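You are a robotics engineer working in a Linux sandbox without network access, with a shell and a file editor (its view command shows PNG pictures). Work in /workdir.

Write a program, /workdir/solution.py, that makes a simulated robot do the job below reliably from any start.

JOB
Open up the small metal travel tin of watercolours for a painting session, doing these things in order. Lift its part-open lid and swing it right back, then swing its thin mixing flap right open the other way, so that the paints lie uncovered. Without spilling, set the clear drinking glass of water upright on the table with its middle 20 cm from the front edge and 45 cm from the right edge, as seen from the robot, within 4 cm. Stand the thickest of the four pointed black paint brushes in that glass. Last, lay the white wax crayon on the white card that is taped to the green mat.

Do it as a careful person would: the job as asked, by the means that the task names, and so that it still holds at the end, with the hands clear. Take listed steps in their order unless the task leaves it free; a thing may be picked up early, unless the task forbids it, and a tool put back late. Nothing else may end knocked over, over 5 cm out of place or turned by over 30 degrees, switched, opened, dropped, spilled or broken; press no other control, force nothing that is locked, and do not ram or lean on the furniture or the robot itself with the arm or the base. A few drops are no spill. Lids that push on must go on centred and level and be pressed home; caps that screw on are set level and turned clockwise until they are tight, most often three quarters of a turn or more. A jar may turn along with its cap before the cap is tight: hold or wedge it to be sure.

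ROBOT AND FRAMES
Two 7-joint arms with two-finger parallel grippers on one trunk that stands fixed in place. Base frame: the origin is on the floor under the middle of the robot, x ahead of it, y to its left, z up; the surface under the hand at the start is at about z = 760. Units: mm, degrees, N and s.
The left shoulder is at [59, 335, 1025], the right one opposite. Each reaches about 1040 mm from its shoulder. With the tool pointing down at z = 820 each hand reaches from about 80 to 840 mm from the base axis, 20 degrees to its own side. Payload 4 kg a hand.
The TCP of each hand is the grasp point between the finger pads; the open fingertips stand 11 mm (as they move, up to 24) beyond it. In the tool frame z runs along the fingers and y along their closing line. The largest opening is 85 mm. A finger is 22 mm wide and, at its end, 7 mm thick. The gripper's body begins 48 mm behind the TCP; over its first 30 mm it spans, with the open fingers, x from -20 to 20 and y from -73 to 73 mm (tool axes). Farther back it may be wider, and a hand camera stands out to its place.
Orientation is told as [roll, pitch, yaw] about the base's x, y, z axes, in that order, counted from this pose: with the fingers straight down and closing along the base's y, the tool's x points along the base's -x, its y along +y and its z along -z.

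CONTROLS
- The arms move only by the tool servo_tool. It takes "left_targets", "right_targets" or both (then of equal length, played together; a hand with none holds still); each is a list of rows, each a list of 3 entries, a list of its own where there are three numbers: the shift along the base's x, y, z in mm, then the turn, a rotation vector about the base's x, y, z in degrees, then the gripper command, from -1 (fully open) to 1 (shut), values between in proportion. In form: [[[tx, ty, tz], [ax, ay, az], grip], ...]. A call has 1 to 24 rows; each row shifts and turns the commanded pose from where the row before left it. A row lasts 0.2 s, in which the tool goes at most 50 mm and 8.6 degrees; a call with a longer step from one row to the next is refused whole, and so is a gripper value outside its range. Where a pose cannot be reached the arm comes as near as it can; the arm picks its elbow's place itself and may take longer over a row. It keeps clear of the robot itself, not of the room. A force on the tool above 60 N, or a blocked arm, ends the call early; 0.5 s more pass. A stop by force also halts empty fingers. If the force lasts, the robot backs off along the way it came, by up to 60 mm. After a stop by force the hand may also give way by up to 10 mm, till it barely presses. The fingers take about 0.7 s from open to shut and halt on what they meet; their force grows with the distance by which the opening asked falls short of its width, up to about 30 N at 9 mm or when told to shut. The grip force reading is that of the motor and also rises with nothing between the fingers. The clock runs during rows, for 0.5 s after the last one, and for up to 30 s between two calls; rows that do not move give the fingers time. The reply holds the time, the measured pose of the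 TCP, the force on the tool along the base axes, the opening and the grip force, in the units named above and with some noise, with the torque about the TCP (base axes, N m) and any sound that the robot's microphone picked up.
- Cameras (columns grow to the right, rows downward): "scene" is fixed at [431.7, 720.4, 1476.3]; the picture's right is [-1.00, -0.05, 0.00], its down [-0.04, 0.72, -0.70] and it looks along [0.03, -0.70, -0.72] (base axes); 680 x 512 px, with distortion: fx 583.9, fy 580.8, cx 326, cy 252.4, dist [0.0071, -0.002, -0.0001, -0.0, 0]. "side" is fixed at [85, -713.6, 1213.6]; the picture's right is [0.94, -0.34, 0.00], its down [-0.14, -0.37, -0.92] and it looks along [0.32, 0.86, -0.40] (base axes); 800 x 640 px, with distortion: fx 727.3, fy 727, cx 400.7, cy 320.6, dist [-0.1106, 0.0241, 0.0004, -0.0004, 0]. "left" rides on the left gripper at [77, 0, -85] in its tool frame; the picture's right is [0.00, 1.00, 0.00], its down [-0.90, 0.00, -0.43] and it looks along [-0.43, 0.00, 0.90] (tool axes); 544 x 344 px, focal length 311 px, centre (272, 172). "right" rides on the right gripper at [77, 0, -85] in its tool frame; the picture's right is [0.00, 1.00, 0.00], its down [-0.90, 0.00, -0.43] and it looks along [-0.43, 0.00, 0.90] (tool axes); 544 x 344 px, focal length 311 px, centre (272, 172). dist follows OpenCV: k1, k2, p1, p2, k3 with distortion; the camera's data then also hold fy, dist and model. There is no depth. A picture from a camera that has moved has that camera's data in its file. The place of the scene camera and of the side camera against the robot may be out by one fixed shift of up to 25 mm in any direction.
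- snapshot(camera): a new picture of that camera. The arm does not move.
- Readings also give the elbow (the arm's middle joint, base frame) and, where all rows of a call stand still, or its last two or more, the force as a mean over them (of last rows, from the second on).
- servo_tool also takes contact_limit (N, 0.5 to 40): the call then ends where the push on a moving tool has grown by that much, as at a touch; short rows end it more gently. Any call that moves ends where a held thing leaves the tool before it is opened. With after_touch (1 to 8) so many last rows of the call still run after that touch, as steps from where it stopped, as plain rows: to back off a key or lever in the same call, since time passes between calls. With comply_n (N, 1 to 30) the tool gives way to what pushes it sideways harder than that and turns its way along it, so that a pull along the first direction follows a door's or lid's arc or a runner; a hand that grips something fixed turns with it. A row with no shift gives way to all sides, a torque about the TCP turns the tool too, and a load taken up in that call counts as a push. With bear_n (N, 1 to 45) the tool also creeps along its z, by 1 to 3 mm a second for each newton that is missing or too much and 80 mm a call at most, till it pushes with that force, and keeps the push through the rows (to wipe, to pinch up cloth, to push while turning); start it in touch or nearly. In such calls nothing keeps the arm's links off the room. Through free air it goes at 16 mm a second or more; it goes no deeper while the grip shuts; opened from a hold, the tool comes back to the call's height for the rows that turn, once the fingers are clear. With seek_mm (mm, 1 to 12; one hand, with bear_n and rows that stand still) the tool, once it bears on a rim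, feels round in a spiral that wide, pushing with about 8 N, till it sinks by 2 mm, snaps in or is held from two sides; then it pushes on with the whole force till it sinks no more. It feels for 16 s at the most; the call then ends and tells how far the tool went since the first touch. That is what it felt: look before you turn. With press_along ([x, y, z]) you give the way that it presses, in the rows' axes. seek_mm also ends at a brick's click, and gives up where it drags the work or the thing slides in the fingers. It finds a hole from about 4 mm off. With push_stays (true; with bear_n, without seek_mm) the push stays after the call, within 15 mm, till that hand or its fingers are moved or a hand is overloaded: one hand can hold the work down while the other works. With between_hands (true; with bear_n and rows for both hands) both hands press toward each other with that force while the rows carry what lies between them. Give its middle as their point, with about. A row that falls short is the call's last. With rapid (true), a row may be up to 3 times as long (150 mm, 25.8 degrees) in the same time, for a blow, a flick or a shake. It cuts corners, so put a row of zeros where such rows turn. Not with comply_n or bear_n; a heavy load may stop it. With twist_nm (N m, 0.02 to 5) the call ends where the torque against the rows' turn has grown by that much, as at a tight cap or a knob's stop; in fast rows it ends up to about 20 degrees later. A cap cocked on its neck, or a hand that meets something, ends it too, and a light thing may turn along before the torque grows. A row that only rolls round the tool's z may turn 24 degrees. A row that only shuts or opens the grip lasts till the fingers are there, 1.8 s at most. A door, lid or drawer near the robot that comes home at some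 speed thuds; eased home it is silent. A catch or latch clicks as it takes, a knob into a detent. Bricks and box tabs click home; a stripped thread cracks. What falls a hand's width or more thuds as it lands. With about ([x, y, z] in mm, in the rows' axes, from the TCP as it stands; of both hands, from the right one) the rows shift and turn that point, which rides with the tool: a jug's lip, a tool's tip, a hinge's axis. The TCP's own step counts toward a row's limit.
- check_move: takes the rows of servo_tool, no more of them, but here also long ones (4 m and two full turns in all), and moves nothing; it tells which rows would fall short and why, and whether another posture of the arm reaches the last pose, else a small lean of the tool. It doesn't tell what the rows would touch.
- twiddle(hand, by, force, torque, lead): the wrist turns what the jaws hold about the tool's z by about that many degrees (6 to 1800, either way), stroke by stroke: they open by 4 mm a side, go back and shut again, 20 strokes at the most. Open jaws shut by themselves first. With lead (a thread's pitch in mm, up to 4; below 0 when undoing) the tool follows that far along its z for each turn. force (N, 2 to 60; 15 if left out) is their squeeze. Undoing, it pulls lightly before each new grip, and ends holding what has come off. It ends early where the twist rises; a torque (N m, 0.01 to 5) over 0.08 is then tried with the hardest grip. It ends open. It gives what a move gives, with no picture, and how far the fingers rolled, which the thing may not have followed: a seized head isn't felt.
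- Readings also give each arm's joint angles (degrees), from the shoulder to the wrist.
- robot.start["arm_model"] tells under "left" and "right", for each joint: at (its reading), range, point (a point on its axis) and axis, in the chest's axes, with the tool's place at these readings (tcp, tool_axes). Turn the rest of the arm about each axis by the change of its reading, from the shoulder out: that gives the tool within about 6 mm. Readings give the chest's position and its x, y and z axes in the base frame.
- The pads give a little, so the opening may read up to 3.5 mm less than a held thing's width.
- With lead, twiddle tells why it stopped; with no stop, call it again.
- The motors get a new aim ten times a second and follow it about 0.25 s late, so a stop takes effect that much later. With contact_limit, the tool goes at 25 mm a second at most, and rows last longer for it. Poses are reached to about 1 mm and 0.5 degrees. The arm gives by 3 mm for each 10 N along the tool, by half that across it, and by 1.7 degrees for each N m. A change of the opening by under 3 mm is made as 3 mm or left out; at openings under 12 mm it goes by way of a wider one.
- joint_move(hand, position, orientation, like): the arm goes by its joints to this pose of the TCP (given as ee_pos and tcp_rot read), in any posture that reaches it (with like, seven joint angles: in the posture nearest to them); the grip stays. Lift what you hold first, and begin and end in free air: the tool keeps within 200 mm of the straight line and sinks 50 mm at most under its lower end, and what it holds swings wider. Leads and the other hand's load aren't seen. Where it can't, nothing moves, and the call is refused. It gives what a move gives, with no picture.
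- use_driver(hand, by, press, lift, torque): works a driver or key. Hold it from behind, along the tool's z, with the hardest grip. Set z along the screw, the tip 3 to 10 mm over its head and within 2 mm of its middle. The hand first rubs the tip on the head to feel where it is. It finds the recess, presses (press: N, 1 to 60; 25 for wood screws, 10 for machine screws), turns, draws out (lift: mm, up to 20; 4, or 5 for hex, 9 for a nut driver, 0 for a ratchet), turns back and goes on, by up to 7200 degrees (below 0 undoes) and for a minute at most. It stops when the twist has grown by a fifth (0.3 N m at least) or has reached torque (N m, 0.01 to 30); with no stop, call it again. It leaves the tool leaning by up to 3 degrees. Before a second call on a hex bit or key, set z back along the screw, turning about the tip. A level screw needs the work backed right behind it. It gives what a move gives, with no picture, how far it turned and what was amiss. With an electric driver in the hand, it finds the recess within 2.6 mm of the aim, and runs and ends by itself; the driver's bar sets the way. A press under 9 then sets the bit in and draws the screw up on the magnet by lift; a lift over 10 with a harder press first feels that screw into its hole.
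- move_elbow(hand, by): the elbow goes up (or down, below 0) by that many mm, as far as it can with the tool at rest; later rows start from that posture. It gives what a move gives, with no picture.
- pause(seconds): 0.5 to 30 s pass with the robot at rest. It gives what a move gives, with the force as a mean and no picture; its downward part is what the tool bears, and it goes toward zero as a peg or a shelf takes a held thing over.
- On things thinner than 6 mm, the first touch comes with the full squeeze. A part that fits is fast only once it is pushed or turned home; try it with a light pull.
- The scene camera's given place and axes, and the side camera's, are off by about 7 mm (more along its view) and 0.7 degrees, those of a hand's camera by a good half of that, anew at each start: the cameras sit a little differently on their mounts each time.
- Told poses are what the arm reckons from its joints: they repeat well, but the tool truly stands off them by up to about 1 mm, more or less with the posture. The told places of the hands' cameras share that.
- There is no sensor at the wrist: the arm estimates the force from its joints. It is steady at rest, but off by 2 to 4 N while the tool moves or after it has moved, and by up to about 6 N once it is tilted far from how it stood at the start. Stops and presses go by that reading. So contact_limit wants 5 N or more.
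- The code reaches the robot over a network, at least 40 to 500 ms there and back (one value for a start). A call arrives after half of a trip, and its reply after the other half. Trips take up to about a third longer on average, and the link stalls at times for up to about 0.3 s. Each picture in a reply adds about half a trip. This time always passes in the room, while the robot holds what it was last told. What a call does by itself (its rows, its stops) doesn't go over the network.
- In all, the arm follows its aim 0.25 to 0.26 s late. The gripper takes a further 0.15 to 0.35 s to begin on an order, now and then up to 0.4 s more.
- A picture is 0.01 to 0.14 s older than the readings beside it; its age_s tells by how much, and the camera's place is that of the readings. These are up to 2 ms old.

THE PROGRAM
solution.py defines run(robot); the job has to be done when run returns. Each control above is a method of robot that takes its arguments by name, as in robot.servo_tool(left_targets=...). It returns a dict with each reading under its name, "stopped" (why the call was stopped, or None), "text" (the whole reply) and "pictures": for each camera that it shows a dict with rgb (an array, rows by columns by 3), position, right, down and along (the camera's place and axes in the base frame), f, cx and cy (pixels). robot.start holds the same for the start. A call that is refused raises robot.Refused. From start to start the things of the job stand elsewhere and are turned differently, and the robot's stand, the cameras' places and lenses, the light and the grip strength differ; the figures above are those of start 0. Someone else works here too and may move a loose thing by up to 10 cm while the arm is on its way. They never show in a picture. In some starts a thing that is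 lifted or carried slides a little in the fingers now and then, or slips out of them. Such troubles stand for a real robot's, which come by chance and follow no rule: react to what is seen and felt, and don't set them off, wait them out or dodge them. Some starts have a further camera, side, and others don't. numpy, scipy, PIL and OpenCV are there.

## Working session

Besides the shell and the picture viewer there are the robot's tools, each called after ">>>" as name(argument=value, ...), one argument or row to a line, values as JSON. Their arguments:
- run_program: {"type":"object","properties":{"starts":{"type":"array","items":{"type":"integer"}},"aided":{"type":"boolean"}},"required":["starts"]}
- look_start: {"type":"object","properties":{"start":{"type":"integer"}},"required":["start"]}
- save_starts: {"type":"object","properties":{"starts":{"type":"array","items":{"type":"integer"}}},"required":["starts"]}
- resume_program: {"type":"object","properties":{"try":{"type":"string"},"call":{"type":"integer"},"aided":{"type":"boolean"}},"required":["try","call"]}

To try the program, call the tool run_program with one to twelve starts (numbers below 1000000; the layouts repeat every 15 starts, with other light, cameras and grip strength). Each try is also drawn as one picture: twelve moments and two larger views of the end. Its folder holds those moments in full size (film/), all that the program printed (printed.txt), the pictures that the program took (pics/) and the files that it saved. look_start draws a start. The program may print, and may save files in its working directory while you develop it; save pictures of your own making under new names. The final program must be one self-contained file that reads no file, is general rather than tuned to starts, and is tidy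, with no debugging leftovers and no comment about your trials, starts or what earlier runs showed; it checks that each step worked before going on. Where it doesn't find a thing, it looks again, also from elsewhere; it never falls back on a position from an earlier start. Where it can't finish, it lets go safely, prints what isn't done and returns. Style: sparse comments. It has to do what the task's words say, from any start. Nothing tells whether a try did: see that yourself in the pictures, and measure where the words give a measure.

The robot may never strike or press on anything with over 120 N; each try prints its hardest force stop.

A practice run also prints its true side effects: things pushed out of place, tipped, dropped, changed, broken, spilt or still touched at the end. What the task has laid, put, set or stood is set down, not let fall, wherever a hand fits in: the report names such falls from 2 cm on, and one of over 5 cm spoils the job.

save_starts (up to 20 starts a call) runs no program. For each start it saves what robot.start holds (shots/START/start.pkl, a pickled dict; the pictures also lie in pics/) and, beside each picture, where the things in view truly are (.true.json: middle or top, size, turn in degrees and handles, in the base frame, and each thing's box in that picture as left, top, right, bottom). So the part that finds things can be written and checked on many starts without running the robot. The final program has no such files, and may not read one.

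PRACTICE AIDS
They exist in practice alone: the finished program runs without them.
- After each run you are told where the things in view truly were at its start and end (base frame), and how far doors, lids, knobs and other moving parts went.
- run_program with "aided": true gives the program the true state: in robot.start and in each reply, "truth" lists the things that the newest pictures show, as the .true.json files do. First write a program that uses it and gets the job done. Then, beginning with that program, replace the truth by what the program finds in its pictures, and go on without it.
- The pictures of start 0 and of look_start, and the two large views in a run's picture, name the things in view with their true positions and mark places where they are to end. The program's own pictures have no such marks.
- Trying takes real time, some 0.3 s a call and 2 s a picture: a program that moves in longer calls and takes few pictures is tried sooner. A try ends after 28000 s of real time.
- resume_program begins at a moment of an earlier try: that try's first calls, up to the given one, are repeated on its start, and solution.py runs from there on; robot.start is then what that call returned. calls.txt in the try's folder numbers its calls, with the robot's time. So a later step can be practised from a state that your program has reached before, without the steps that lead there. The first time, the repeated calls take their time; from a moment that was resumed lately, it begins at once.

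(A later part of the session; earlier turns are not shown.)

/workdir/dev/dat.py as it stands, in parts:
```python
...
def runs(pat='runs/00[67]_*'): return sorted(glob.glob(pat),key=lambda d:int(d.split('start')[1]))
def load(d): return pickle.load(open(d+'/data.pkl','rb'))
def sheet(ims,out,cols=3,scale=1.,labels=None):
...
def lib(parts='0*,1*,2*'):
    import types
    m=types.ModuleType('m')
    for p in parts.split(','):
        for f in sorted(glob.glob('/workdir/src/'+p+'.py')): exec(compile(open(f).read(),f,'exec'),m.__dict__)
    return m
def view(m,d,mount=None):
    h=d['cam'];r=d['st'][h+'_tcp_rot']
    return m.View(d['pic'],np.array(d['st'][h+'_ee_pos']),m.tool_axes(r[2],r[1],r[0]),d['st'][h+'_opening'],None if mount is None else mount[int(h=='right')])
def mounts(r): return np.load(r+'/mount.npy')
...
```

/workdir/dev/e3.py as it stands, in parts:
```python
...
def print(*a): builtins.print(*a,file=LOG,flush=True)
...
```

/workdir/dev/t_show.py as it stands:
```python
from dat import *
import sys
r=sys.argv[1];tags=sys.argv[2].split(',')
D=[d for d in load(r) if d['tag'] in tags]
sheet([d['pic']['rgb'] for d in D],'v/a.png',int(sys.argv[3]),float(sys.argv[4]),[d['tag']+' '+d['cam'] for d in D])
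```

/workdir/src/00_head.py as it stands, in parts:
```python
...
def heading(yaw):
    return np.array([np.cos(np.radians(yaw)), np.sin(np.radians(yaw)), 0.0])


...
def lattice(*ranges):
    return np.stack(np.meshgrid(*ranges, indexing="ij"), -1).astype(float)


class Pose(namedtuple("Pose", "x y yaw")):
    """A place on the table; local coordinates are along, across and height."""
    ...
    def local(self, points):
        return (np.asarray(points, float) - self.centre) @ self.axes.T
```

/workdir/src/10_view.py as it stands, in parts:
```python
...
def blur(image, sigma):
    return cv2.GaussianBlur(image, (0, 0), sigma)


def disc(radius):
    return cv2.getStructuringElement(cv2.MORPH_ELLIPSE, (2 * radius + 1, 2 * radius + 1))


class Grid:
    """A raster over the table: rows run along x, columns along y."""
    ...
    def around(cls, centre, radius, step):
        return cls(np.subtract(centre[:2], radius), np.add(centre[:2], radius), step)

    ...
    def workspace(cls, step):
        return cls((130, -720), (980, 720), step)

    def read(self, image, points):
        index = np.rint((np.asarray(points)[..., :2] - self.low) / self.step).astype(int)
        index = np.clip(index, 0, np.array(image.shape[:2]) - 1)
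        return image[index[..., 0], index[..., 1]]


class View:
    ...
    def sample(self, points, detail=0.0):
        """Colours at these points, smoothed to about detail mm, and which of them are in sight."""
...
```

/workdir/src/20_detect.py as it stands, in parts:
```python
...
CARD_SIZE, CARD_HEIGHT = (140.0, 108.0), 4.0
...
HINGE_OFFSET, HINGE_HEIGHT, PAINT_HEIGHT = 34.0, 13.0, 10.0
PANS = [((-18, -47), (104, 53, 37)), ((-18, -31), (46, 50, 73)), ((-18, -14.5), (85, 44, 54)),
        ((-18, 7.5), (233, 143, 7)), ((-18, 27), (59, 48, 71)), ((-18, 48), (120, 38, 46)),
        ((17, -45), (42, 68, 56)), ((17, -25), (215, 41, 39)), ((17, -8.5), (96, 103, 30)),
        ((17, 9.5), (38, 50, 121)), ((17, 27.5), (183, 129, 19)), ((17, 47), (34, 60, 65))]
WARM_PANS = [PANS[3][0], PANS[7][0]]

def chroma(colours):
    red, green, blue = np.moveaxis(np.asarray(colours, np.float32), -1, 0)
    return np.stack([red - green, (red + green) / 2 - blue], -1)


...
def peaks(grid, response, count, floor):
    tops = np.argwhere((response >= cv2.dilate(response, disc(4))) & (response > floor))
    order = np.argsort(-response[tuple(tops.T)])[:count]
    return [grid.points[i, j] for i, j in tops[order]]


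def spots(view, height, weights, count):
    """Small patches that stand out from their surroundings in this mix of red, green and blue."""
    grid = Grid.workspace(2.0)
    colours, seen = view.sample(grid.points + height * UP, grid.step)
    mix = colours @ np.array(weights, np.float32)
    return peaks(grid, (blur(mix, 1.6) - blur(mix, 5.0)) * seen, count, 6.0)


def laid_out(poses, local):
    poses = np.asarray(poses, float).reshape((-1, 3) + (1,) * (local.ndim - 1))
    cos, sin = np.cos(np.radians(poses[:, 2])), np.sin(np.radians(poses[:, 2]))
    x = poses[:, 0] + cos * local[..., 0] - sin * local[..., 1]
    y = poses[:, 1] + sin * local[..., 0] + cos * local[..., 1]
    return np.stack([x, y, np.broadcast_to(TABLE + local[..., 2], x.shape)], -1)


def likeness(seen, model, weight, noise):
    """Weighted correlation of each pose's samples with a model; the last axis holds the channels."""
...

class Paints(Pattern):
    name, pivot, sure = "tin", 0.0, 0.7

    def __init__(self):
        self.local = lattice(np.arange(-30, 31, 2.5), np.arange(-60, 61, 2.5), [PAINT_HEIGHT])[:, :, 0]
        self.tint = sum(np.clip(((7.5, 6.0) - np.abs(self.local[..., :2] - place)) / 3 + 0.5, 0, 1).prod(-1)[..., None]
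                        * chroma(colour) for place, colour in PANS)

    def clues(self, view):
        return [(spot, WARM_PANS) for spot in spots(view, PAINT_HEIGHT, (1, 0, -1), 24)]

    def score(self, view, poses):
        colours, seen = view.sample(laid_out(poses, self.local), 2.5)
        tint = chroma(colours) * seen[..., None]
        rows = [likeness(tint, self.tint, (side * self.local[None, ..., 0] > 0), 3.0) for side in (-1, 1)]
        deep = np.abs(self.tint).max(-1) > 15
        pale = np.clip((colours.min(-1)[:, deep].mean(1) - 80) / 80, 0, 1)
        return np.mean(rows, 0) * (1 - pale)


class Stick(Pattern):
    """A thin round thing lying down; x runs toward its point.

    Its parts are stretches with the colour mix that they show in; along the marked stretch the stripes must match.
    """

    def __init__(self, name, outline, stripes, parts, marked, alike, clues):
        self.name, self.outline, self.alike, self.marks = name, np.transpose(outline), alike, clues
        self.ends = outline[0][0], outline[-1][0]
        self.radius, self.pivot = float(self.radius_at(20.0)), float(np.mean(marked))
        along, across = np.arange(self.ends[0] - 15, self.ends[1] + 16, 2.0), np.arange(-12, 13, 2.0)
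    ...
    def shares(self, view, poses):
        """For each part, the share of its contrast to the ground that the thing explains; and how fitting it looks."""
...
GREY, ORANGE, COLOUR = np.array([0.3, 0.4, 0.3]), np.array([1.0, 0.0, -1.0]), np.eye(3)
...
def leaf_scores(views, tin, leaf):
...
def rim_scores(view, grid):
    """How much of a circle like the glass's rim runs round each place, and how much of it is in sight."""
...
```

```bash
cd /workdir && cat > dev/t_fing.py <<'E'
from dat import *
m=lib();ims=[]
for r in runs():
    D=load(r);out=[]
    for cam in ('left','right'):
        V=[view(m,d,mounts(r)) for d in D if d['cam']==cam and d['tag'] in 'ABCD']
        loc=m.lattice(np.arange(-20,20,.25),np.arange(-62,62.01,.25),[11.])[:,:,0]
        I=[v.sample(v.tool[0]+loc@v.tool[1].T)[0] for v in V]
        im=np.mean(I,0)
        g=np.mean([np.gradient(np.log(i.mean(-1)+10),axis=1) for i in I],0)[45:115].mean(0)
        y=loc[0,:,1];g=g*((abs(y)>36)&(abs(y)<55))
        c=np.correlate(g,-g[::-1],'full');out.append((c.argmax()-len(g)+1)*.125)
        if cam=='right': ims.append(im*1.5)
    d=[d for d in D if d['tag']=='glass875'][-1];v=view(m,d,mounts(r));g=np.array(d['truth']['brush glass']['centre'])
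    G=m.Grid.around(g,60,.5);s,w=m.rim_scores(v,G);p=G.points.reshape(-1,3)[s.argmax()]
    d=[d for d in D if d['tag']=='glass_held'][-1];v2=view(m,d,mounts(r));g2=np.array(d['truth']['brush glass']['centre'])
    print(r[-7:],out,'seen-true y',((p-g)@v.tool[1])[1].round(2),'held true - tcp y',((g2-v2.tool[0])@v2.tool[1])[1].round(2),s.max().round(2))
sheet(ims[:6],'v/a.png',2,1)
E
python dev/t_fing.py
```

```text
_start1 [np.float64(1.125), np.float64(-40.5)] seen-true y -0.21 held true - tcp y 0.7 0.55
_start3 [np.float64(0.25), np.float64(-0.125)] seen-true y -0.69 held true - tcp y -0.17 0.51
_start4 [np.float64(0.25), np.float64(-0.75)] seen-true y -1.2 held true - tcp y -0.48 0.59
_start5 [np.float64(1.25), np.float64(1.25)] seen-true y -0.68 held true - tcp y -0.02 0.51
_start6 [np.float64(0.125), np.float64(0.25)] seen-true y 0.5 held true - tcp y 0.04 0.55
_start8 [np.float64(0.0), np.float64(-0.125)] seen-true y 0.75 held true - tcp y 0.06 0.5
_start9 [np.float64(1.0), np.float64(-1.0)] seen-true y -0.45 held true - tcp y 0.21 0.52
start10 [np.float64(0.75), np.float64(0.75)] seen-true y -0.77 held true - tcp y 0.08 0.54
start12 [np.float64(-0.875), np.float64(0.0)] seen-true y -0.14 held true - tcp y -0.13 0.5
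start13 [np.float64(1.375), np.float64(0.625)] seen-true y -0.45 held true - tcp y 0.23 0.62
start14 [np.float64(1.25), np.float64(0.0)] seen-true y -0.43 held true - tcp y -0.08 0.55
```

View /workdir/v/a.png

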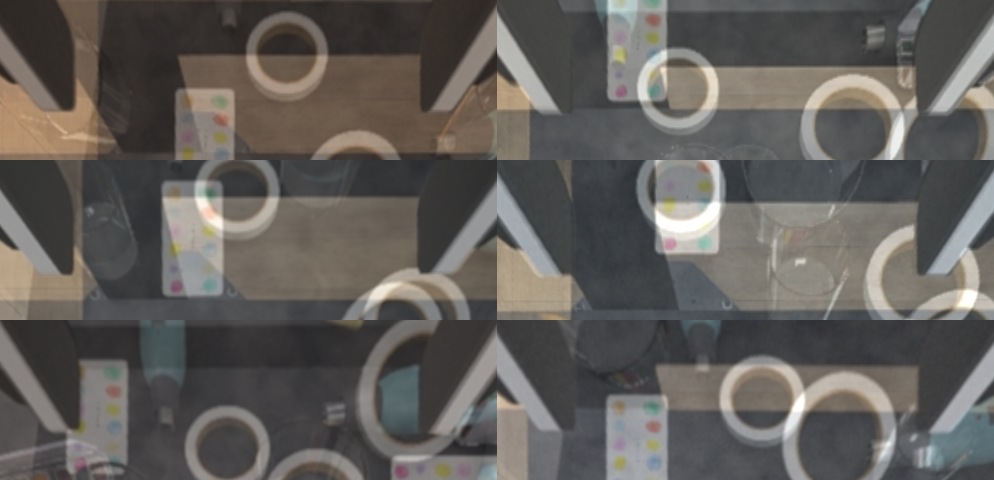

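```bash
cd /workdir && python - <<'E'
s=open('src/20_detect.py').read()
a=s.index('class Paints(');b=s.index('class Stick(')
new='''class Paints(Pattern):
    """The tin's two rows of pans, of which the raised leaves may hide one."""
    name, pivot, sure = "tin", 0.0, 0.65

    def __init__(self):
        self.local = lattice(np.arange(-27.5, 28, 2.5), np.arange(-57.5, 58, 2.5), [PAINT_HEIGHT])[:, :, 0]
        model = TRAY + sum(np.clip(((7.5, 6.0) - np.abs(self.local[..., :2] - place)) / 4 + 0.5, 0, 1).prod(-1)[..., None]
                           * np.subtract(colour, TRAY) for place, colour in PANS)
        self.model = self.features(model)

    @staticmethod
    def features(colours):
        return np.concatenate([colours.mean(-1, keepdims=True), chroma(colours)], -1)

    def clues(self, view):
        return [(spot, WARM_PANS) for spot in spots(view, PAINT_HEIGHT, ORANGE, 24)]

    def rows(self, view, poses):
        colours, seen = view.sample(laid_out(poses, self.local), 2.5)
        features = self.features(colours * seen[..., None])
        self.last = [likeness(features[:, row], self.model[row], np.ones(features[:, row].shape[:-1]), 3.0)
                for row in (slice(0, 9), slice(-9, None))]
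        return self.last

    def score(self, view, poses):
        rows = self.rows(view, poses)
        return 0.8 * np.max(rows, 0) + 0.2 * np.min(rows, 0)


'''
s=s[:a]+new+s[b:]
s=s.replace("WARM_PANS = [","TRAY = 160.0\nWARM_PANS = [")
open('src/20_detect.py','w').write(s)
E
cat > dev/t_leaf.py <<'E'
from dat import *
m=lib()
for r in runs():
    D=load(r);K=D[0]['truth'];tp=m.Pose(*(np.array(K['watercolour tin lid']['pivot'])-34*m.heading(-11))[:2],-11);o=[]
    for tags in (['D'],['D','tin_hi'],['tin_lid'],['tin_open']):
        V=[view(m,d,mounts(r)) for d in D if d['tag'] in tags]
        for leaf in (m.LID,m.FLAP):
            a,s=m.leaf_scores(V,tp,leaf);b=a[s.argmax()];o.append('%d %.2f/%.2f'%(b,s.max(),s[abs(a-b)>15].max()))
    print(r[-7:],' | '.join(o))
E
python dev/t_leaf.py & python dev/t_det.py tin > /tmp/t.txt; wait; cat /tmp/t.txt
```

```text
_start1 70 2.01/1.33 | 86 2.03/1.55 | 71 1.90/1.35 | 86 2.10/1.66 | 180 1.97/1.31 | 40 0.92/0.00 | 180 2.06/1.55 | 49 1.54/1.46
_start3 73 1.94/1.30 | 85 2.03/1.54 | 72 1.84/1.28 | 85 2.08/1.62 | 178 2.10/1.61 | 53 0.94/0.00 | 175 2.02/1.53 | 47 1.65/1.40
_start4 74 1.94/1.26 | 83 2.06/1.43 | 71 1.81/1.24 | 83 2.10/1.55 | 180 2.09/1.44 | 40 0.79/0.00 | 180 2.08/1.70 | 48 1.66/1.55
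_start5 73 1.98/1.26 | 85 2.15/1.41 | 69 1.86/1.22 | 85 2.17/1.55 | 180 2.09/1.50 | 40 0.86/0.00 | 180 2.08/1.66 | 47 1.65/1.55
_start6 73 1.80/1.38 | 88 2.10/1.54 | 69 1.71/1.27 | 84 2.09/1.65 | 177 2.03/1.35 | 41 0.89/0.00 | 177 2.01/1.46 | 48 1.57/1.42
_start8 72 1.94/1.45 | 85 2.08/1.55 | 72 1.85/1.30 | 84 2.12/1.70 | 178 2.08/1.36 | 40 0.75/0.00 | 175 2.03/1.56 | 48 1.59/1.51
_start9 72 1.91/1.34 | 85 2.07/1.50 | 71 1.81/1.27 | 85 2.14/1.62 | 180 2.08/1.40 | 40 0.86/0.00 | 179 2.04/1.61 | 48 1.56/1.46
start10 72 1.89/1.32 | 89 2.07/1.51 | 68 1.75/1.27 | 89 2.05/1.62 | 180 1.98/1.19 | 40 1.02/0.25 | 176 1.62/1.31 | 48 1.55/1.39
start12 73 1.90/1.29 | 88 2.10/1.60 | 72 1.77/1.29 | 88 2.14/1.64 | 180 2.04/1.27 | 40 0.85/0.00 | 180 2.04/1.50 | 50 1.52/1.48
start13 72 1.98/1.36 | 85 2.14/1.52 | 72 1.86/1.31 | 85 2.18/1.59 | 180 2.07/1.21 | 40 1.05/0.24 | 180 2.07/1.53 | 47 1.62/1.54
start14 71 2.01/1.43 | 86 2.12/1.50 | 71 1.89/1.35 | 85 2.15/1.63 | 179 2.08/1.25 | 40 0.88/0.39 | 180 2.07/1.59 | 47 1.63/1.60
MISS runs/007_start1 tin_hi right 0.82 0.1919621113656597
MISS runs/006_start3 tin_hi right 0.85 0.23474196547369233
MISS runs/006_start3 tin_lo right 0.8 0.2082046259963828
MISS runs/007_start6 tin_hi right 0.81 0.20779971718753296
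MISS runs/007_start6 tin_lo right 0.8 0.2081731177241988
MISS runs/007_start9 tin_hi right 0.81 0.1703344491884633
MISS runs/007_start10 tin_hi right 0.83 0.21609297690245444
MISS runs/007_start13 tin_hi right 0.82 0.2078567020397292
MISS runs/007_start14 tin_hi right 0.84 0.22556801716037087
MISS runs/007_start14 tin_lo right 0.8 0.1949842615275874
D 22 score [0.59 0.66 0.71 0.78] mean [-0.04 -1.04 -0.1 ] max [2.59 3.45 1.4 ] vis of worst [0.94 0.7  0.14] med [0.81 0.17]
tin_open 11 score [0.84 0.86 0.88 0.92] mean [-0.13 -1.2   0.  ] max [1.19 2.27 0.  ] vis of worst [0.91 0.53 0.92] med [0.73 0.92]
(0.58, 'start10', 'A', 'right', [327.0, -446.0, -0.0], 513, [0.39, 0.62], 106)
(0.55, 'start14', 'A', 'right', [376.0, -395.0, -1.0], 513, [0.35, 0.6], 151)
(0.55, '_start9', 'A', 'right', [326.0, -397.0, -0.0], 514, [0.35, 0.6], 91)
(0.55, '_start6', 'A', 'right', [328.0, -396.0, -1.0], 512, [0.37, 0.6], 61)
(0.54, '_start4', 'A', 'right', [425.0, -396.0, -1.0], 514, [0.34, 0.59], 31)
1.571639808741483
```

```bash
cd /workdir && python - <<'E'
s=open('src/20_detect.py').read()
s=s.replace('''        self.last = [likeness(features[:, row], self.model[row], np.ones(features[:, row].shape[:-1]), 3.0)
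                for row in (slice(0, 9), slice(-9, None))]
        return self.last
''','''        deep = np.interp(np.percentile(colours.max(-1), 15, axis=(1, 2)), (110, 170), (1.0, 0.3))
        return [deep * likeness(features[:, row], self.model[row], np.ones(features[:, row].shape[:-1]), 3.0)
                for row in (slice(0, 9), slice(-9, None))]
''')
s+='''

def glass_places(views, grid):
    """Places where the pictures together show a rim at the glass's height, the best first."""
    scores, sights = zip(*(rim_scores(view, grid) for view in views))
    total = sum(cv2.dilate(score, disc(1)) for score in scores) / np.sqrt(sum(sights) + 1)
    return peaks(grid, total, 3, 0.25)


def table_corner(views):
    """The table's near right corner, with x running along its right edge and y along its front edge."""
    grid = Grid.workspace(2.0)
    edges = [], []
    for view in views:
        colours, seen = view.sample(grid.points, grid.step)
        shade = np.log(colours[..., 0] + 15.0)
        inside = cv2.erode(seen.astype(np.uint8), disc(4)) > 0
        dark = blur(((colours.max(-1) < 125) & (np.abs(chroma(colours)).max(-1) < 22)).astype(np.float32), 3.0) > 0.9
        for axis, edge in enumerate(edges):
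            step = np.roll(shade, 1, axis) - np.roll(shade, -1, axis)
            edge.append(grid.points[inside & (step > 0.2) & np.roll(dark, -8, axis)])
    edges = [np.concatenate(edge) for edge in edges]
    offsets, fits = np.arange(-1000.0, 1001.0), []
    for yaw in np.arange(-25, 25.1, 0.5):
        axes = Pose(0, 0, yaw).axes[:2]
        votes = [gaussian_filter1d(np.histogram(edge @ axis, offsets)[0] * 1.0, 2.0) for edge, axis in zip(edges, axes)]
        fits.append((np.prod(np.max(votes, 1)), np.max(votes, 1).min(), (offsets[np.argmax(votes, 1)] @ axes)[:2], yaw, votes))
    _, support, corner, yaw, votes = max(fits, key=lambda fit: fit[0])
    print([(int(v.max()),int(v[abs(np.arange(len(v))-v.argmax())>12].max())) for v in votes],end=' ')
    return Pose(*corner, yaw) if support > 30 else None


def top_view(views, grid, height):
    """The median colour of each place in all pictures that show it; black where none does."""
    colours, seen = map(np.array, zip(*(view.sample(grid.points + height * UP, grid.step) for view in views)))
    ranked = np.sort(np.where(seen[..., None], colours, 999.0), axis=0)
    middle = np.maximum(seen.sum(0) - 1, 0) // 2
    return np.take_along_axis(ranked, middle[None, ..., None], 0)[0] * seen.any(0)[..., None]


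def card_pose(views):
    """The white rectangle with green all round it; x runs along its longer side."""
    grid = Grid.workspace(2.0)
    colours = top_view(views, grid, CARD_HEIGHT)
    green = (colours[..., 1] > 1.2 * colours[..., 0] + 4) & (colours[..., 1] > 0.85 * colours[..., 2])
    white = cv2.morphologyEx((colours.min(-1) > 105).astype(np.uint8), cv2.MORPH_CLOSE, disc(2))
    count, labels = cv2.connectedComponents(cv2.morphologyEx(white, cv2.MORPH_OPEN, disc(6)))
    for label in range(1, count):
        patch = (labels == label).astype(np.uint8)
        centre, size, yaw = cv2.minAreaRect(grid.points[patch > 0][:, :2].astype(np.float32))
        border = cv2.dilate(patch, disc(5)) > cv2.dilate(patch, disc(2))
        if min(size) > 0.8 * CARD_SIZE[1] and 0.9 < max(size) / CARD_SIZE[0] < 1.4 and green[border].mean() > 0.4:
            print(np.round(size),green[border].mean().round(2),end=' ')
            return Pose(*centre, yaw if size[0] > size[1] else yaw - 90.0)
    return None
'''
open('src/20_detect.py','w').write(s)
E
cat > dev/t_tab.py <<'E'
from dat import *
import time
m=lib();ims=[]
for r in runs():
    D=load(r);K=D[0]['truth'];o=np.array(K['watercolour tin lid']['pivot'][:2])-[715,60];t0=time.time()
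    V=[view(m,d,mounts(r)) for d in D if d['tag'] in 'ABCD']
    c=m.table_corner(V);k=m.card_pose(V)
    print(r[-7:],np.array(c)-[270+o[0],-500+o[1],0],k and np.array(k)-[747+o[0],296+o[1],14],'%.1f'%(time.time()-t0))
    ims.append(m.top_view(V,m.Grid.workspace(2.),0)[::-1,::-1])
sheet(ims[::3],'v/a.png',2,.8)
E
python dev/t_tab.py
```

```text
[(529, 154), (290, 74)] [159. 130.] 0.94 _start1 [-2.  2.  0.] [-3.   -2.   -0.81] 1.6
[(435, 150), (166, 61)] [161. 137.] 0.96 _start3 [ 1. -2.  0.] [-1.78 -3.51 -1.47] 0.9
[(410, 130), (156, 69)] [160. 134.] 0.95 _start4 [1. 1. 0.] [ 2.21  1.24 -0.22] 1.2
[(447, 164), (137, 57)] [157. 130.] 0.93 _start5 [-0.  1.  0.] [ 1.64 -1.49 -0.5 ] 1.1
[(183, 142), (216, 61)] [158. 134.] 0.94 _start6 [2. 2. 0.] [-2.74 -2.99 -0.22] 1.1
[(415, 149), (283, 68)] [160. 134.] 0.95 _start8 [-0.  2.  0.] [-1.79  1.24 -0.22] 1.4
[(182, 164), (212, 81)] [157. 131.] 0.93 _start9 [-0.  1.  0.] [-1.31 -3.62 -1.47] 1.1
[(189, 163), (178, 105)] [159. 131.] 0.93 start10 [-0.  0.  0.] [-2.75 -5.4  -1.01] 1.0
[(183, 179), (212, 58)] [160. 136.] 0.95 start12 [2. 4. 0.] [-0.27 -2.83 -1.01] 1.0
[(398, 161), (164, 61)] [160. 134.] 0.96 start13 [-0.  2.  0.] [-0.05 -1.78 -1.01] 1.2
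[(416, 155), (190, 63)] [155. 130.] 0.93 start14 [-0.  2.  0.] [-2.25 -2.57 -1.24] 1.0
```

View /workdir/v/a.png

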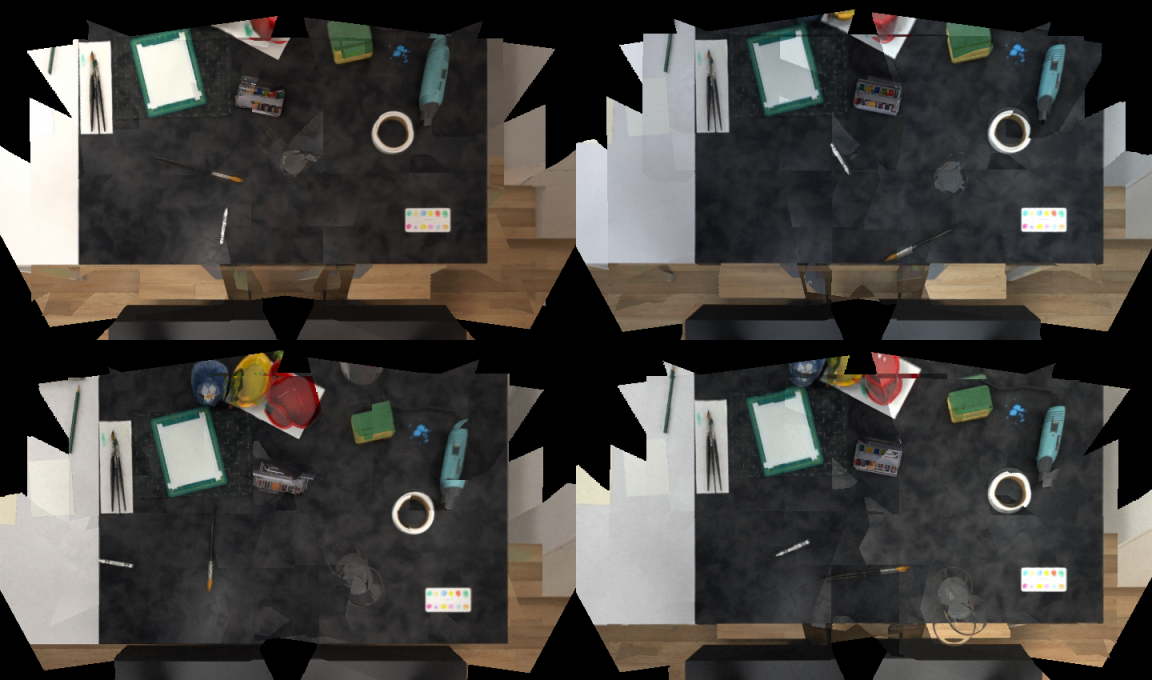

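```bash
cd /workdir && python - <<'E'
s=open('src/20_detect.py').read()
s=s.replace('''        dark = blur(((colours.max(-1) < 125) & (np.abs(chroma(colours)).max(-1) < 22)).astype(np.float32), 3.0) > 0.9
''','')
s=s.replace('''    edges = [], []
''','''    dark = blur(bare(top_view(views, grid, 0.0)).astype(np.float32), 3.0) > 0.9
    edges = [], []
''')
s=s.replace("np.roll(dark, -8, axis)]","np.roll(dark, -8, axis) & np.roll(dark, -30, axis)]")
s=s.replace('''def table_corner''','''def bare(colours):
    """Where the table's dark cover shows."""
    return (colours.max(-1) < 115) & (np.abs(chroma(colours)).max(-1) < 20)


def table_corner''')
open('src/20_detect.py','w').write(s)
E
python dev/t_tab.py; cat runs/007_start4/log.txt | cut -c1-220 | sed -n '1,200p' | awk 'NR%2==0' | head -60; python - <<'E'
import pickle
d=pickle.load(open('/workdir/shots/0/start.pkl','rb'));print(list(d));print(d['arm_model']['left'])
E
```

```text
[(523, 88), (289, 54)] [159. 130.] 0.94 _start1 [-2.  2.  0.] [-3.   -2.   -0.81] 1.1
[(420, 81), (166, 43)] [161. 137.] 0.96 _start3 [ 1. -2.  0.] [-1.78 -3.51 -1.47] 1.2
[(407, 78), (155, 52)] [160. 134.] 0.95 _start4 [1. 1. 0.] [ 2.21  1.24 -0.22] 1.0
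[(446, 76), (136, 43)] [157. 130.] 0.93 _start5 [-0.  1.  0.] [ 1.64 -1.49 -0.5 ] 1.2
[(183, 142), (216, 58)] [158. 134.] 0.94 _start6 [2. 2. 0.] [-2.74 -2.99 -0.22] 1.0
[(398, 86), (284, 48)] [160. 134.] 0.95 _start8 [-0.  2.  0.] [-1.79  1.24 -0.22] 1.1
[(181, 163), (212, 81)] [157. 131.] 0.93 _start9 [-0.  1.  0.] [-1.31 -3.62 -1.47] 1.2
[(181, 163), (178, 104)] [159. 131.] 0.93 start10 [-0.  0.  0.] [-2.75 -5.4  -1.01] 1.2
[(183, 178), (211, 43)] [160. 136.] 0.95 start12 [2. 4. 0.] [-0.27 -2.83 -1.01] 1.1
[(405, 121), (163, 43)] [160. 134.] 0.96 start13 [-0.  2.  0.] [-0.05 -1.78 -1.01] 1.3
[(415, 76), (189, 44)] [155. 130.] 0.93 start14 [-0.  2.  0.] [-2.25 -2.57 -1.24] 1.4
B None [ 479.6  185.2 1059.4] [0.0, -0.1, 90.0] [0.5, 21.0, -27.3, 80.6, 9.7, 80.8, 62.3] [ 480.7 -183.9 1060.2] [0.0, 0.0, -89.8] [-12.4, 26.0, -49.9, 79.8, 19.8, 83.2, 53.3]
D None [ 619.6  169.6 1080.3] [0.1, 24.9, -180.0] [15.4, 21.1, -7.3, 79.5, 13.7, 56.9, -26.9] [ 619.7 -169.2 1080.3] [0.3, 24.7, -179.9] [4.1, 23.1, -25.2, 78.6, 23.7, 59.4, -34.1]
  17.4 right jaws [ 619.6 -169.4 1080.2] [0.3, 24.7, -179.9] F [-0.5, -0.6, 0.2] w 0.0 22.3 q [  4  23 -25  79  24  59 -34] 
  21.4 right mv[714.  20. 880.] [714.8  18.5 880.1] [-0.2, 25.0, 168.9] F [0.4, -1.0, 0.1] w 0.0 22.2 q [ 30  57 -15  53  36  58 -63] 
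  27.6 right [799.1   3.4 817.2] [799.3   3.6 817.8] [-0.2, 25.0, 168.9] F [-0.5, 0.4, 1.2] w 0.0 22.1 q [ 27  72 -15  29  34  63 -52] 
   TRUTH tin_lid watercolour tin lid [799.0, 3.0, 764.0] None None 180.0 
  35.1 right [651.5  32.1 827.5] [651.3  32.1 827.9] [0.0, 25.3, 169.1] F [0.0, -0.6, 1.1] w 0.0 21.7 q [ 35  54 -10  69  39  48 -75] 
  37.8 right mv[699.  20. 980.] [700.1  21.1 980.4] [-0.1, 24.9, 169.0] F [0.0, -1.2, 0.7] w 0.0 21.4 q [ 31  51 -16  46  33  70 -58] 
  39.8 right jaws [700.1  21.1 980.5] [-0.1, 24.9, 169.0] F [0.0, -1.3, 0.7] w 85.3 0.1 q [ 31  51 -16  46  33  70 -58] 
   TRUTH glass1000 brush glass [552.0, -455.0, 806.0] -23.0 0 None 
   TRUTH glass930 brush glass [552.0, -455.0, 806.0] -23.0 0 None 
   TRUTH glass875 brush glass [552.0, -455.0, 806.0] -23.0 0 None 
   TRUTH glass875 brush glass [552.0, -455.0, 806.0] -23.0 0 None 
  52.4 right jaws [ 551.5 -455.   830.6] [0.1, 0.4, -120.0] F [-0.5, -0.4, 4.9] w 78.4 26.8 q [-38  47 -41  90  35  56  46] 
  54.0 right [ 552. -455.  850.] [ 551.7 -455.3  848.8] [0.0, 0.4, -120.0] F [0.1, 0.5, -3.6] w 78.4 26.3 q [-38  46 -42  89  34  58  47] 
  58.6 right [ 536.  -277.5  850. ] [ 537.6 -277.9  850.4] [0.1, 0.3, -120.1] F [-0.2, -0.2, -2.7] w 78.4 27.1 q [-19  42 -41  95  32  54  26] 
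   TRUTH glass_carry brush glass [537.0, -278.0, 825.0] -23.0 0 None 
  64.5 right still [ 518.8 -100.7  851. ] [0.0, 0.4, -120.0] F [0.2, -1.2, -3.9] w 78.4 26.5 q [  4  45 -39  88  31  58   8] 
  67.7 right [ 520. -100.  827.] [520.2 -99.8 830.7] [0.1, 0.4, -120.0] F [0.6, -1.4, -1.3] w 78.4 26.4 q [  5  47 -37  89  32  55   8] {'stopped in row 11 (right hand)': "the force on the tool changed by as much as was 
  71.4 right [ 520. -100.  930.] [ 519.7 -100.   930.1] [0.1, 0.4, -120.0] F [-1.0, 0.1, 0.4] w 85.3 0.0 q [  3  39 -41  82  26  68  13] 
   TRUTH glass_set brush glass [520.0, -100.0, 806.0] -23.0 0 None 
  79.1 right mv[ 418. -182. 1000.] [ 417.5 -181.7  999.7] [-0.1, 0.0, 93.7] F [0.4, -1.3, 1.4] w 30.4 0.1 q [  15   14  -10  100    2   66 -111] 
  80.9 right mv[ 418. -182.  900.] [ 417.9 -181.8  900.1] [-0.2, 0.0, 94.2] F [-0.2, -0.3, 1.4] w 30.4 0.0 q [  14   22  -11  110    5   49 -113] 
  82.5 right mv[ 413. -112.  900.] [ 413.8 -112.8  899.7] [0.3, -0.2, 94.2] F [1.3, -0.6, 0.9] w 30.4 0.1 q [  23   25  -11  105    6   51 -122] 
   TRUTH brush810 thick paint brush [415.0, -140.0, 766.0] -86.0 0 None 
   TRUTH brush786 thick paint brush [415.0, -140.0, 766.0] -86.0 0 None 
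  88.8 right [ 412.6 -112.3  806.1] [ 412.5 -112.6  805.8] [-0.2, -0.1, 93.7] F [0.0, -0.8, 0.9] w 10.8 27.2 q [  25   34   -9  111    8   35 -126] 
  90.5 right [ 412.5 -112.6  935.8] [ 412.8 -112.4  936.4] [-0.2, -0.1, 93.7] F [0.2, -0.2, 0.0] w 10.8 26.4 q [  24   21  -10  102    4   57 -122] 
  98.8 right mv[ 556. -117. 1010.] [ 555.3 -115.7 1008.5] [0.2, 0.2, -25.3] F [-0.2, -0.9, 0.3] w 10.8 26.9 q [ -5  47 -66  66  42  90 103] 
 101.8 right mv[ 563. -120. 1009.] [ 563.3 -120.  1008.8] [-0.1, -62.1, -25.1] F [-1.8, 0.5, -0.6] w 10.8 27.2 q [ 23  38 -43 108  91  84  45] 
 104.3 right [ 544.8 -111.6  923.9] [ 543.7 -111.4  923.7] [-0.1, -62.0, -24.5] F [-0.7, 1.4, 1.5] w 10.8 26.7 q [ 28  47 -39 113  96  86  31] 
   TRUTH brush_in thick paint brush [554.0, -116.0, 864.0] 155.0 54 None 
 109.6 right [504.2 -92.6 940.5] [503.2 -92.8 941.9] [0.0, -54.2, -25.0] F [-0.6, 1.0, 1.7] w 29.5 0.1 q [ 27  42 -46 111  86  84  37] 
   TRUTH brush_left thick paint brush [553.0, -115.0, 862.0] 155.0 53 None 
 115.0 right mv[ 547. -113. 1020.] [ 547.2 -112.8 1019.6] [0.0, -0.2, -25.0] F [-0.1, -0.4, 0.9] w 29.5 0.2 q [ -5  46 -67  66  42  91 103] 
 118.2 right mv[ 380 -450 1100] [ 380.2 -450.  1100.2] [-0.2, 0.0, -60.1] F [-0.4, -0.6, 1.2] w 29.5 0.0 q [-82  24 -89  91  24  89 113] 
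 123.7 left mv[ 346.  308. 1020.] [ 346.3  308.1 1019.9] [-0.2, 0.1, -111.3] F [0.0, 1.1, -2.0] w 30.0 0.1 q [ -8   0 -12 112   0  68 -73] 
 125.5 left mv[346. 308. 900.] [345.7 308.3 900.5] [0.2, 0.0, -110.7] F [-0.6, -0.2, -1.4] w 30.0 0.1 q [ -6  10 -12 127   3  43 -77] 
 127.3 left mv[346. 308. 810.] [345.8 307.8 810. ] [0.0, -0.1, -111.1] F [0.4, 1.0, 0.1] w 30.0 0.1 q [ -2  24  -8 134   8  22 -81] 
 129.3 left [346. 308. 786.] [346.3 308.3 785.8] [0.0, -0.1, -111.1] F [0.5, 0.9, -0.9] w 30.0 0.0 q [  0  28  -6 135   9  17 -82] 
   TRUTH scene white wax crayon [346.0, 308.0, 764.0] -111.0 0 None 
 132.5 left [346.3 308.3 815.8] [345.8 307.7 815.9] [0.0, -0.1, -111.1] F [-0.1, -0.3, -1.3] w 8.4 26.4 q [ -3  23 -10 134   9  24 -82] 
 137.9 left mv[782. 246. 814.] [782.1 245.6 813.3] [0.0, 0.0, 104.1] F [-0.6, 0.3, -0.1] w 8.4 26.9 q [  5  81 -38   6  38  94  67] 
 140.5 left [782. 246. 787.] [782.3 246.5 789.5] [-0.1, -0.1, 104.2] F [-1.2, 1.1, 3.0] w 8.4 26.7 q [  4  81 -38  12  37  90  65] 
 143.8 left mv[722. 246. 917.] [721.9 246.1 918.1] [0.1, 0.2, 103.7] F [-0.8, -0.2, -1.2] w 30.4 0.1 q [ -4  62 -43  36  37  90  56] 
['stopped', 'text', 'time', 'left_ee_pos', 'left_tcp_rot', 'left_wrist_force', 'left_moment', 'left_opening', 'left_grasp_force', 'left_joint angles', 'left_elbow', 'right_ee_pos', 'right_tcp_rot', 'right_wrist_force', 'right_moment', 'right_opening', 'right_grasp_force', 'right_joint angles', 'right_elbow', 'chest position', 'chest axes', 'pictures', 'arm_model']
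{'at': [-9.31, 27.36, -42.55, 76.61, 18.27, 82.82, 147.78], 'range': [[-175.0, 175.0], [-126.0, 126.0], [-175.0, 175.0], [2.0, 145.0], [-175.0, 175.0], [-117.0, 117.0], [-175.0, 175.0]], 'point': [[60.0, 330.0, -128.4], [59.1, 335.3, 0.0], [153.5, 357.2, 186.8], [245.9, 367.6, 375.7], [417.9, 252.1, 351.9], [506.8, 196.0, 338.7], [506.9, 195.8, 171.3]], 'axis': [[0.0, 0.0, -1.0], [-0.1618, 0.9868, 0.0], [0.4536, 0.0744, 0.8881], [0.4734, 0.8242, -0.3108], [0.8396, -0.5289, -0.1237], [0.533, 0.8461, 0.0003], [0.0012, -0.0004, -1.0]], 'slides': [False, False, False, False, False, False, False], 'tcp': [507.0, 195.7, 29.2], 'tool_axes': [[-1.0, -0.0002, -0.0012], [-0.0002, 1.0, -0.0004], [0.0012, -0.0004, -1.0]]}
```

```bash
cd /workdir && sed -i 's/int(v\[abs(np.arange(len(v))-v.argmax())>12\].max()))/int(v[abs(np.arange(len(v))-v.argmax())>12].max()),int((v*(abs(np.arange(len(v))-v.argmax())>12)).argmax()-1000))/' src/20_detect.py && python dev/t_tab.py | cut -c1-60; python dev/t_show.py runs/007_start12 A,B,C 2 0.8
```

```text
[(523, 88, 459), (289, 54, -294)] [159. 130.] 0.94 _start1 [
[(420, 81, 412), (166, 43, -396)] [161. 137.] 0.96 _start3 [
[(407, 78, 460), (155, 52, -344)] [160. 134.] 0.95 _start4 [
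[(446, 76, 460), (136, 43, -394)] [157. 130.] 0.93 _start5 [
[(183, 142, 181), (216, 58, 374)] [158. 134.] 0.94 _start6 [
[(398, 86, 411), (284, 48, -294)] [160. 134.] 0.95 _start8 [
[(181, 163, 179), (212, 81, 194)] [157. 131.] 0.93 _start9 [
[(181, 163, 179), (178, 104, 137)] [159. 131.] 0.93 start10 
[(183, 178, 180), (211, 43, -343)] [160. 136.] 0.95 start12 
[(405, 121, 410), (163, 43, -394)] [160. 134.] 0.96 start13 
[(415, 76, 410), (189, 44, -344)] [155. 130.] 0.93 start14 [
```

View /workdir/v/a.png

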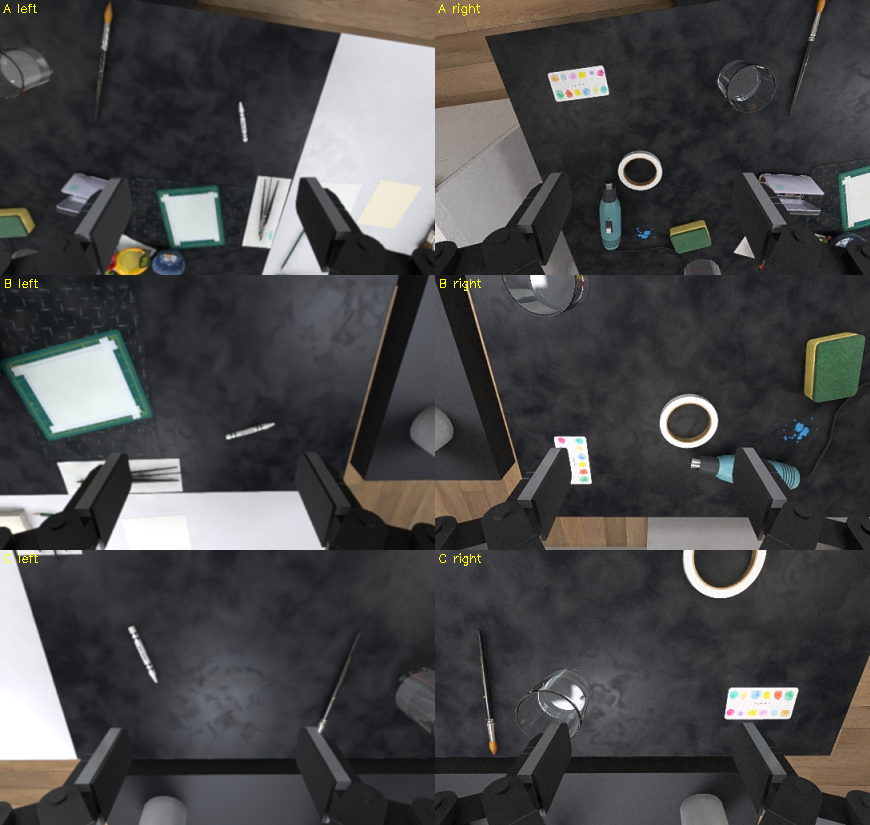

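```bash
cd /workdir && python - <<'E'
s=open('src/20_detect.py').read()
a=s.index('def table_corner');b=s.index('def top_view')
new='''def table_corner(views):
    """The table's near right corner, with x running along its right edge and y along its front edge."""
    grid = Grid.workspace(2.0)
    dark = blur(bare(top_view(views, grid, 0.0)).astype(np.float32), 3.0) > 0.9
    edges = [], []
    for view in views:
        colours, seen = view.sample(grid.points, grid.step)
        shade, seen = np.log(colours + 15.0), cv2.erode(seen.astype(np.uint8), disc(4)) > 0
        for axis, edge in enumerate(edges):
            step = np.roll(shade, 2, axis) - np.roll(shade, -2, axis)
            lighter = seen & (step[..., 0] > 0.25) & np.roll(dark, -8, axis) & np.roll(dark, -30, axis)
            wooden = lighter & (step @ ORANGE > 0.15)
            edge += [grid.points[lighter]] + 3 * [grid.points[wooden]]
    edges = [np.concatenate(edge) for edge in edges]
    offsets, fits = np.arange(-1000.0, 1001.0), []
    for yaw in np.arange(-25, 25.1, 0.5):
        axes = Pose(0, 0, yaw).axes[:2]
        votes = gaussian_filter1d([np.histogram(edge @ axis, offsets)[0] / 16 for edge, axis in zip(edges, axes)], 2.0)
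        fits.append((votes.max(1).prod(), votes.max(1).min(), Pose(*(offsets[votes.argmax(1)] @ axes)[:2], yaw), votes))
    _, support, corner, votes = max(fits)
    print([(int(v.max()),int(v[abs(np.arange(len(v))-v.argmax())>12].max())) for v in votes],end=' ')
    return corner if support > 8 else None


'''
open('src/20_detect.py','w').write(s[:a]+new+s[b:])
E
python dev/t_tab.py; cat runs/007_start9/printed.txt | tail; ls runs/007_start9; grep -n "stopped" runs/00[567]_*/log.txt | grep -v "changed by" | cut -c1-420
```

```text
[(153, 7), (45, 5)] [159. 130.] 0.94 _start1 [-2.  2.  0.] [-3.   -2.   -0.81] 1.4
[(120, 6), (25, 9)] [161. 137.] 0.96 _start3 [1. 0. 0.] [-1.78 -3.51 -1.47] 1.4
[(124, 10), (22, 6)] [160. 134.] 0.95 _start4 [1. 2. 0.] [ 2.21  1.24 -0.22] 1.1
[(132, 6), (20, 6)] [157. 130.] 0.93 _start5 [-0.  2.  0.] [ 1.64 -1.49 -0.5 ] 1.1
[(51, 13), (36, 11)] [158. 134.] 0.94 _start6 [3. 4. 0.] [-2.74 -2.99 -0.22] 1.2
[(115, 6), (42, 5)] [160. 134.] 0.95 _start8 [1. 2. 0.] [-1.79  1.24 -0.22] 1.3
[(52, 14), (36, 9)] [157. 131.] 0.93 _start9 [1. 2. 0.] [-1.31 -3.62 -1.47] 1.4
[(46, 13), (26, 15)] [159. 131.] 0.93 start10 [2. 0. 0.] [-2.75 -5.4  -1.01] 1.1
[(52, 14), (35, 8)] [160. 136.] 0.95 start12 [3. 5. 0.] [-0.27 -2.83 -1.01] 1.4
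[(120, 13), (28, 7)] [160. 134.] 0.96 start13 [1. 2. 0.] [-0.05 -1.78 -1.01] 1.4
[(121, 6), (28, 8)] [155. 130.] 0.93 start14 [-0.  3.  0.] [-2.25 -2.57 -1.24] 1.2
calls.txt
data.pkl
film
film.png
log.txt
mount.npy
pics
printed.txt
solution.py
runs/006_start3/log.txt:59:  95.6 left [440.2 170.2 936.2] [440.4 170.2 936.9] [-0.2, -0.1, -27.9] F [-0.4, -0.7, -0.6] w 0.0 23.5 q [  40   21   24  103  -10   58 -164] {'stopped in row 4 (left hand)': 'the held thing left the tool; the commanded pose is now the measured one'}
runs/007_start9/log.txt:58: 108.9 left [489.9 189.7 936.3] [490.  189.9 936. ] [0.1, -0.2, -2.2] F [-0.1, 0.1, -1.0] w 0.0 31.0 q [ -6  30 -37  94  20  62 146] {'stopped in row 4 (left hand)': 'the held thing left the tool; the commanded pose is now the measured one'}
runs/007_start9/log.txt:87: 158.2 left mv[682. 246. 814.] [652.9 266.4 813.9] [-0.4, -0.2, -159.1] F [-1.2, -0.8, -0.7] w 0.0 31.7 q [ 13  52  14  70 -12  60 -19] {'stopped in row 9 (left hand)': 'the held thing left the tool; the commanded pose is now the measured one'}
```

```bash
cd /workdir && python - <<'E'
s=open('src/20_detect.py').read()
a=s.index('def table_corner');b=s.index('def top_view')
new='''def table_corner(views):
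    """The table's near right corner, with x running along its right edge and y along its front edge."""
    grid = Grid.workspace(2.0)
    dark = blur(bare(top_view(views, grid, 0.0)).astype(np.float32), 3.0) > 0.9
    edges = np.zeros((2,) + dark.shape)
    for view in views:
        colours, seen = view.sample(grid.points, grid.step)
        shade, seen = np.log(colours + 15.0), cv2.erode(seen.astype(np.uint8), disc(4)) > 0
        for axis, edge in enumerate(edges):
            step = np.roll(shade, 2, axis) - np.roll(shade, -2, axis)
            lighter = seen & (step[..., 0] > 0.25) & np.roll(dark, -8, axis) & np.roll(dark, -30, axis)
            floor_beyond = (step @ ORANGE > 0.15) & ~np.roll(dark, 12, axis)
            edge += lighter * np.where(floor_beyond, 1.0, 0.25)
    offsets, fits = np.arange(-1000.0, 1001.0), []
    for yaw in np.arange(-25, 25.1, 0.5):
        axes = Pose(0, 0, yaw).axes[:2]
        votes = gaussian_filter1d([np.histogram(grid.points[edge > 0] @ axis, offsets, weights=edge[edge > 0] ** 0.5)[0]
                                   for edge, axis in zip(edges, axes)], 2.0)
        fits.append((votes.max(1).prod(), votes.max(1).min(), Pose(*(offsets[votes.argmax(1)] @ axes)[:2], yaw), votes))
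    _, support, corner, votes = max(fits)
    print([(int(v.max()),int(v[abs(np.arange(len(v))-v.argmax())>12].max())) for v in votes],end=' ')
    return corner if support > 25 else None


'''
open('src/20_detect.py','w').write(s[:a]+new+s[b:])
E
python dev/t_tab.py
cat > dev/t_last.py <<'E'
from dat import *
import collections
m=lib();T=collections.defaultdict(list)
for r in runs():
    for d in load(r):
        if d['tag'] not in ('brush786','brush_held','brush_swung','brush_over','crayon786','crayon_held','crayon_over'): continue
        v=view(m,d,mounts(r));st,al=(m.BRUSH,28) if d['tag'][0]=='b' else (m.CRAYON,0)
        if v.tool[2]<3: continue
        p,R,_=v.tool;ax=R*[1,-1,-1];o=p+R[:,2]*26
        v.position=(v.position-o)@ax+760*m.UP;v.axes=ax.T@v.axes
        tr=m.lattice(np.arange(-60,61,2.)+al,(-3,0,3),(0,) if al else (0,180)).reshape(-1,3)
        sh=st.shares(v,tr)[0];s=sh[0] if al else sh.mean(0);b=tr[s.argmax()]
        T[d['tag']].append((s.max(),b[0]-al,s[abs(tr[:,0]-b[0])>15].max()))
for t,a in T.items(): a=np.array(a);print(t,a[:,0],a[:,1],a[:,2].max().round(2))
E
python dev/t_last.py
```

```text
[(375, 29), (143, 20)] [159. 130.] 0.94 _start1 [-2.  2.  0.] [-3.   -2.   -0.81] 1.5
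[(312, 28), (99, 24)] [161. 137.] 0.96 _start3 [ 1. -1.  0.] [-1.78 -3.51 -1.47] 1.6
[(317, 26), (94, 18)] [160. 134.] 0.95 _start4 [1. 2. 0.] [ 2.21  1.24 -0.22] 1.7
[(334, 27), (80, 20)] [157. 130.] 0.93 _start5 [-0.  2.  0.] [ 1.64 -1.49 -0.5 ] 1.6
[(109, 86), (127, 28)] [158. 134.] 0.94 _start6 [3. 3. 0.] [-2.74 -2.99 -0.22] 1.3
[(299, 29), (146, 21)] [160. 134.] 0.95 _start8 [1. 2. 0.] [-1.79  1.24 -0.22] 1.4
[(114, 90), (126, 31)] [157. 131.] 0.93 _start9 [1. 2. 0.] [-1.31 -3.62 -1.47] 1.3
[(107, 87), (108, 35)] [159. 131.] 0.93 start10 [2. 0. 0.] [-2.75 -5.4  -1.01] 1.6
[(112, 90), (127, 24)] [160. 136.] 0.95 start12 [3. 5. 0.] [-0.27 -2.83 -1.01] 1.6
[(313, 43), (107, 23)] [160. 134.] 0.96 start13 [1. 2. 0.] [-0.05 -1.78 -1.01] 1.7
[(312, 25), (110, 21)] [155. 130.] 0.93 start14 [-0.  3.  0.] [-2.25 -2.57 -1.24] 1.7
brush786 [0.75 0.82 0.62 0.71 0.73 0.77 0.8  0.81 0.7  0.65 0.78] [2. 2. 2. 2. 0. 2. 0. 2. 2. 0. 2.] 0.65
brush_held [0.55 0.6  0.52 0.63 0.59 0.53 0.6  0.59 0.56 0.56 0.66] [2. 2. 2. 2. 2. 2. 2. 0. 2. 2. 2.] 0.52
brush_swung [0.5  0.5  0.59 0.56 0.47 0.52 0.58 0.51 0.6 ] [0. 2. 2. 2. 2. 0. 2. 2. 0.] 0.46
brush_over [0.53 0.48 0.54 0.55 0.54 0.55 0.51 0.48 0.59] [-2.  4.  6.  2.  2.  0.  6.  0.  2.] 0.51
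crayon786 [0.84 0.9  0.88 0.92 0.91 0.77 0.83 0.75 0.88 0.78 0.92] [-6. -4. -2. -2. -2. -2. -4. -4. -2. -2. -4.] 0.73
crayon_held [0.33 0.42 0.46 0.37 0.43 0.39 0.45 0.42 0.46 0.4  0.33] [ 8.  6.  0. -2.  6.  6. 10.  8.  0. 12.  8.] 0.42
crayon_over [0.23 0.19 0.33 0.26 0.19 0.19 0.19 0.29 0.26 0.19] [-18. -26.  58.  58. -26. -28.   0.   2.   2.  -2.] 0.3
```

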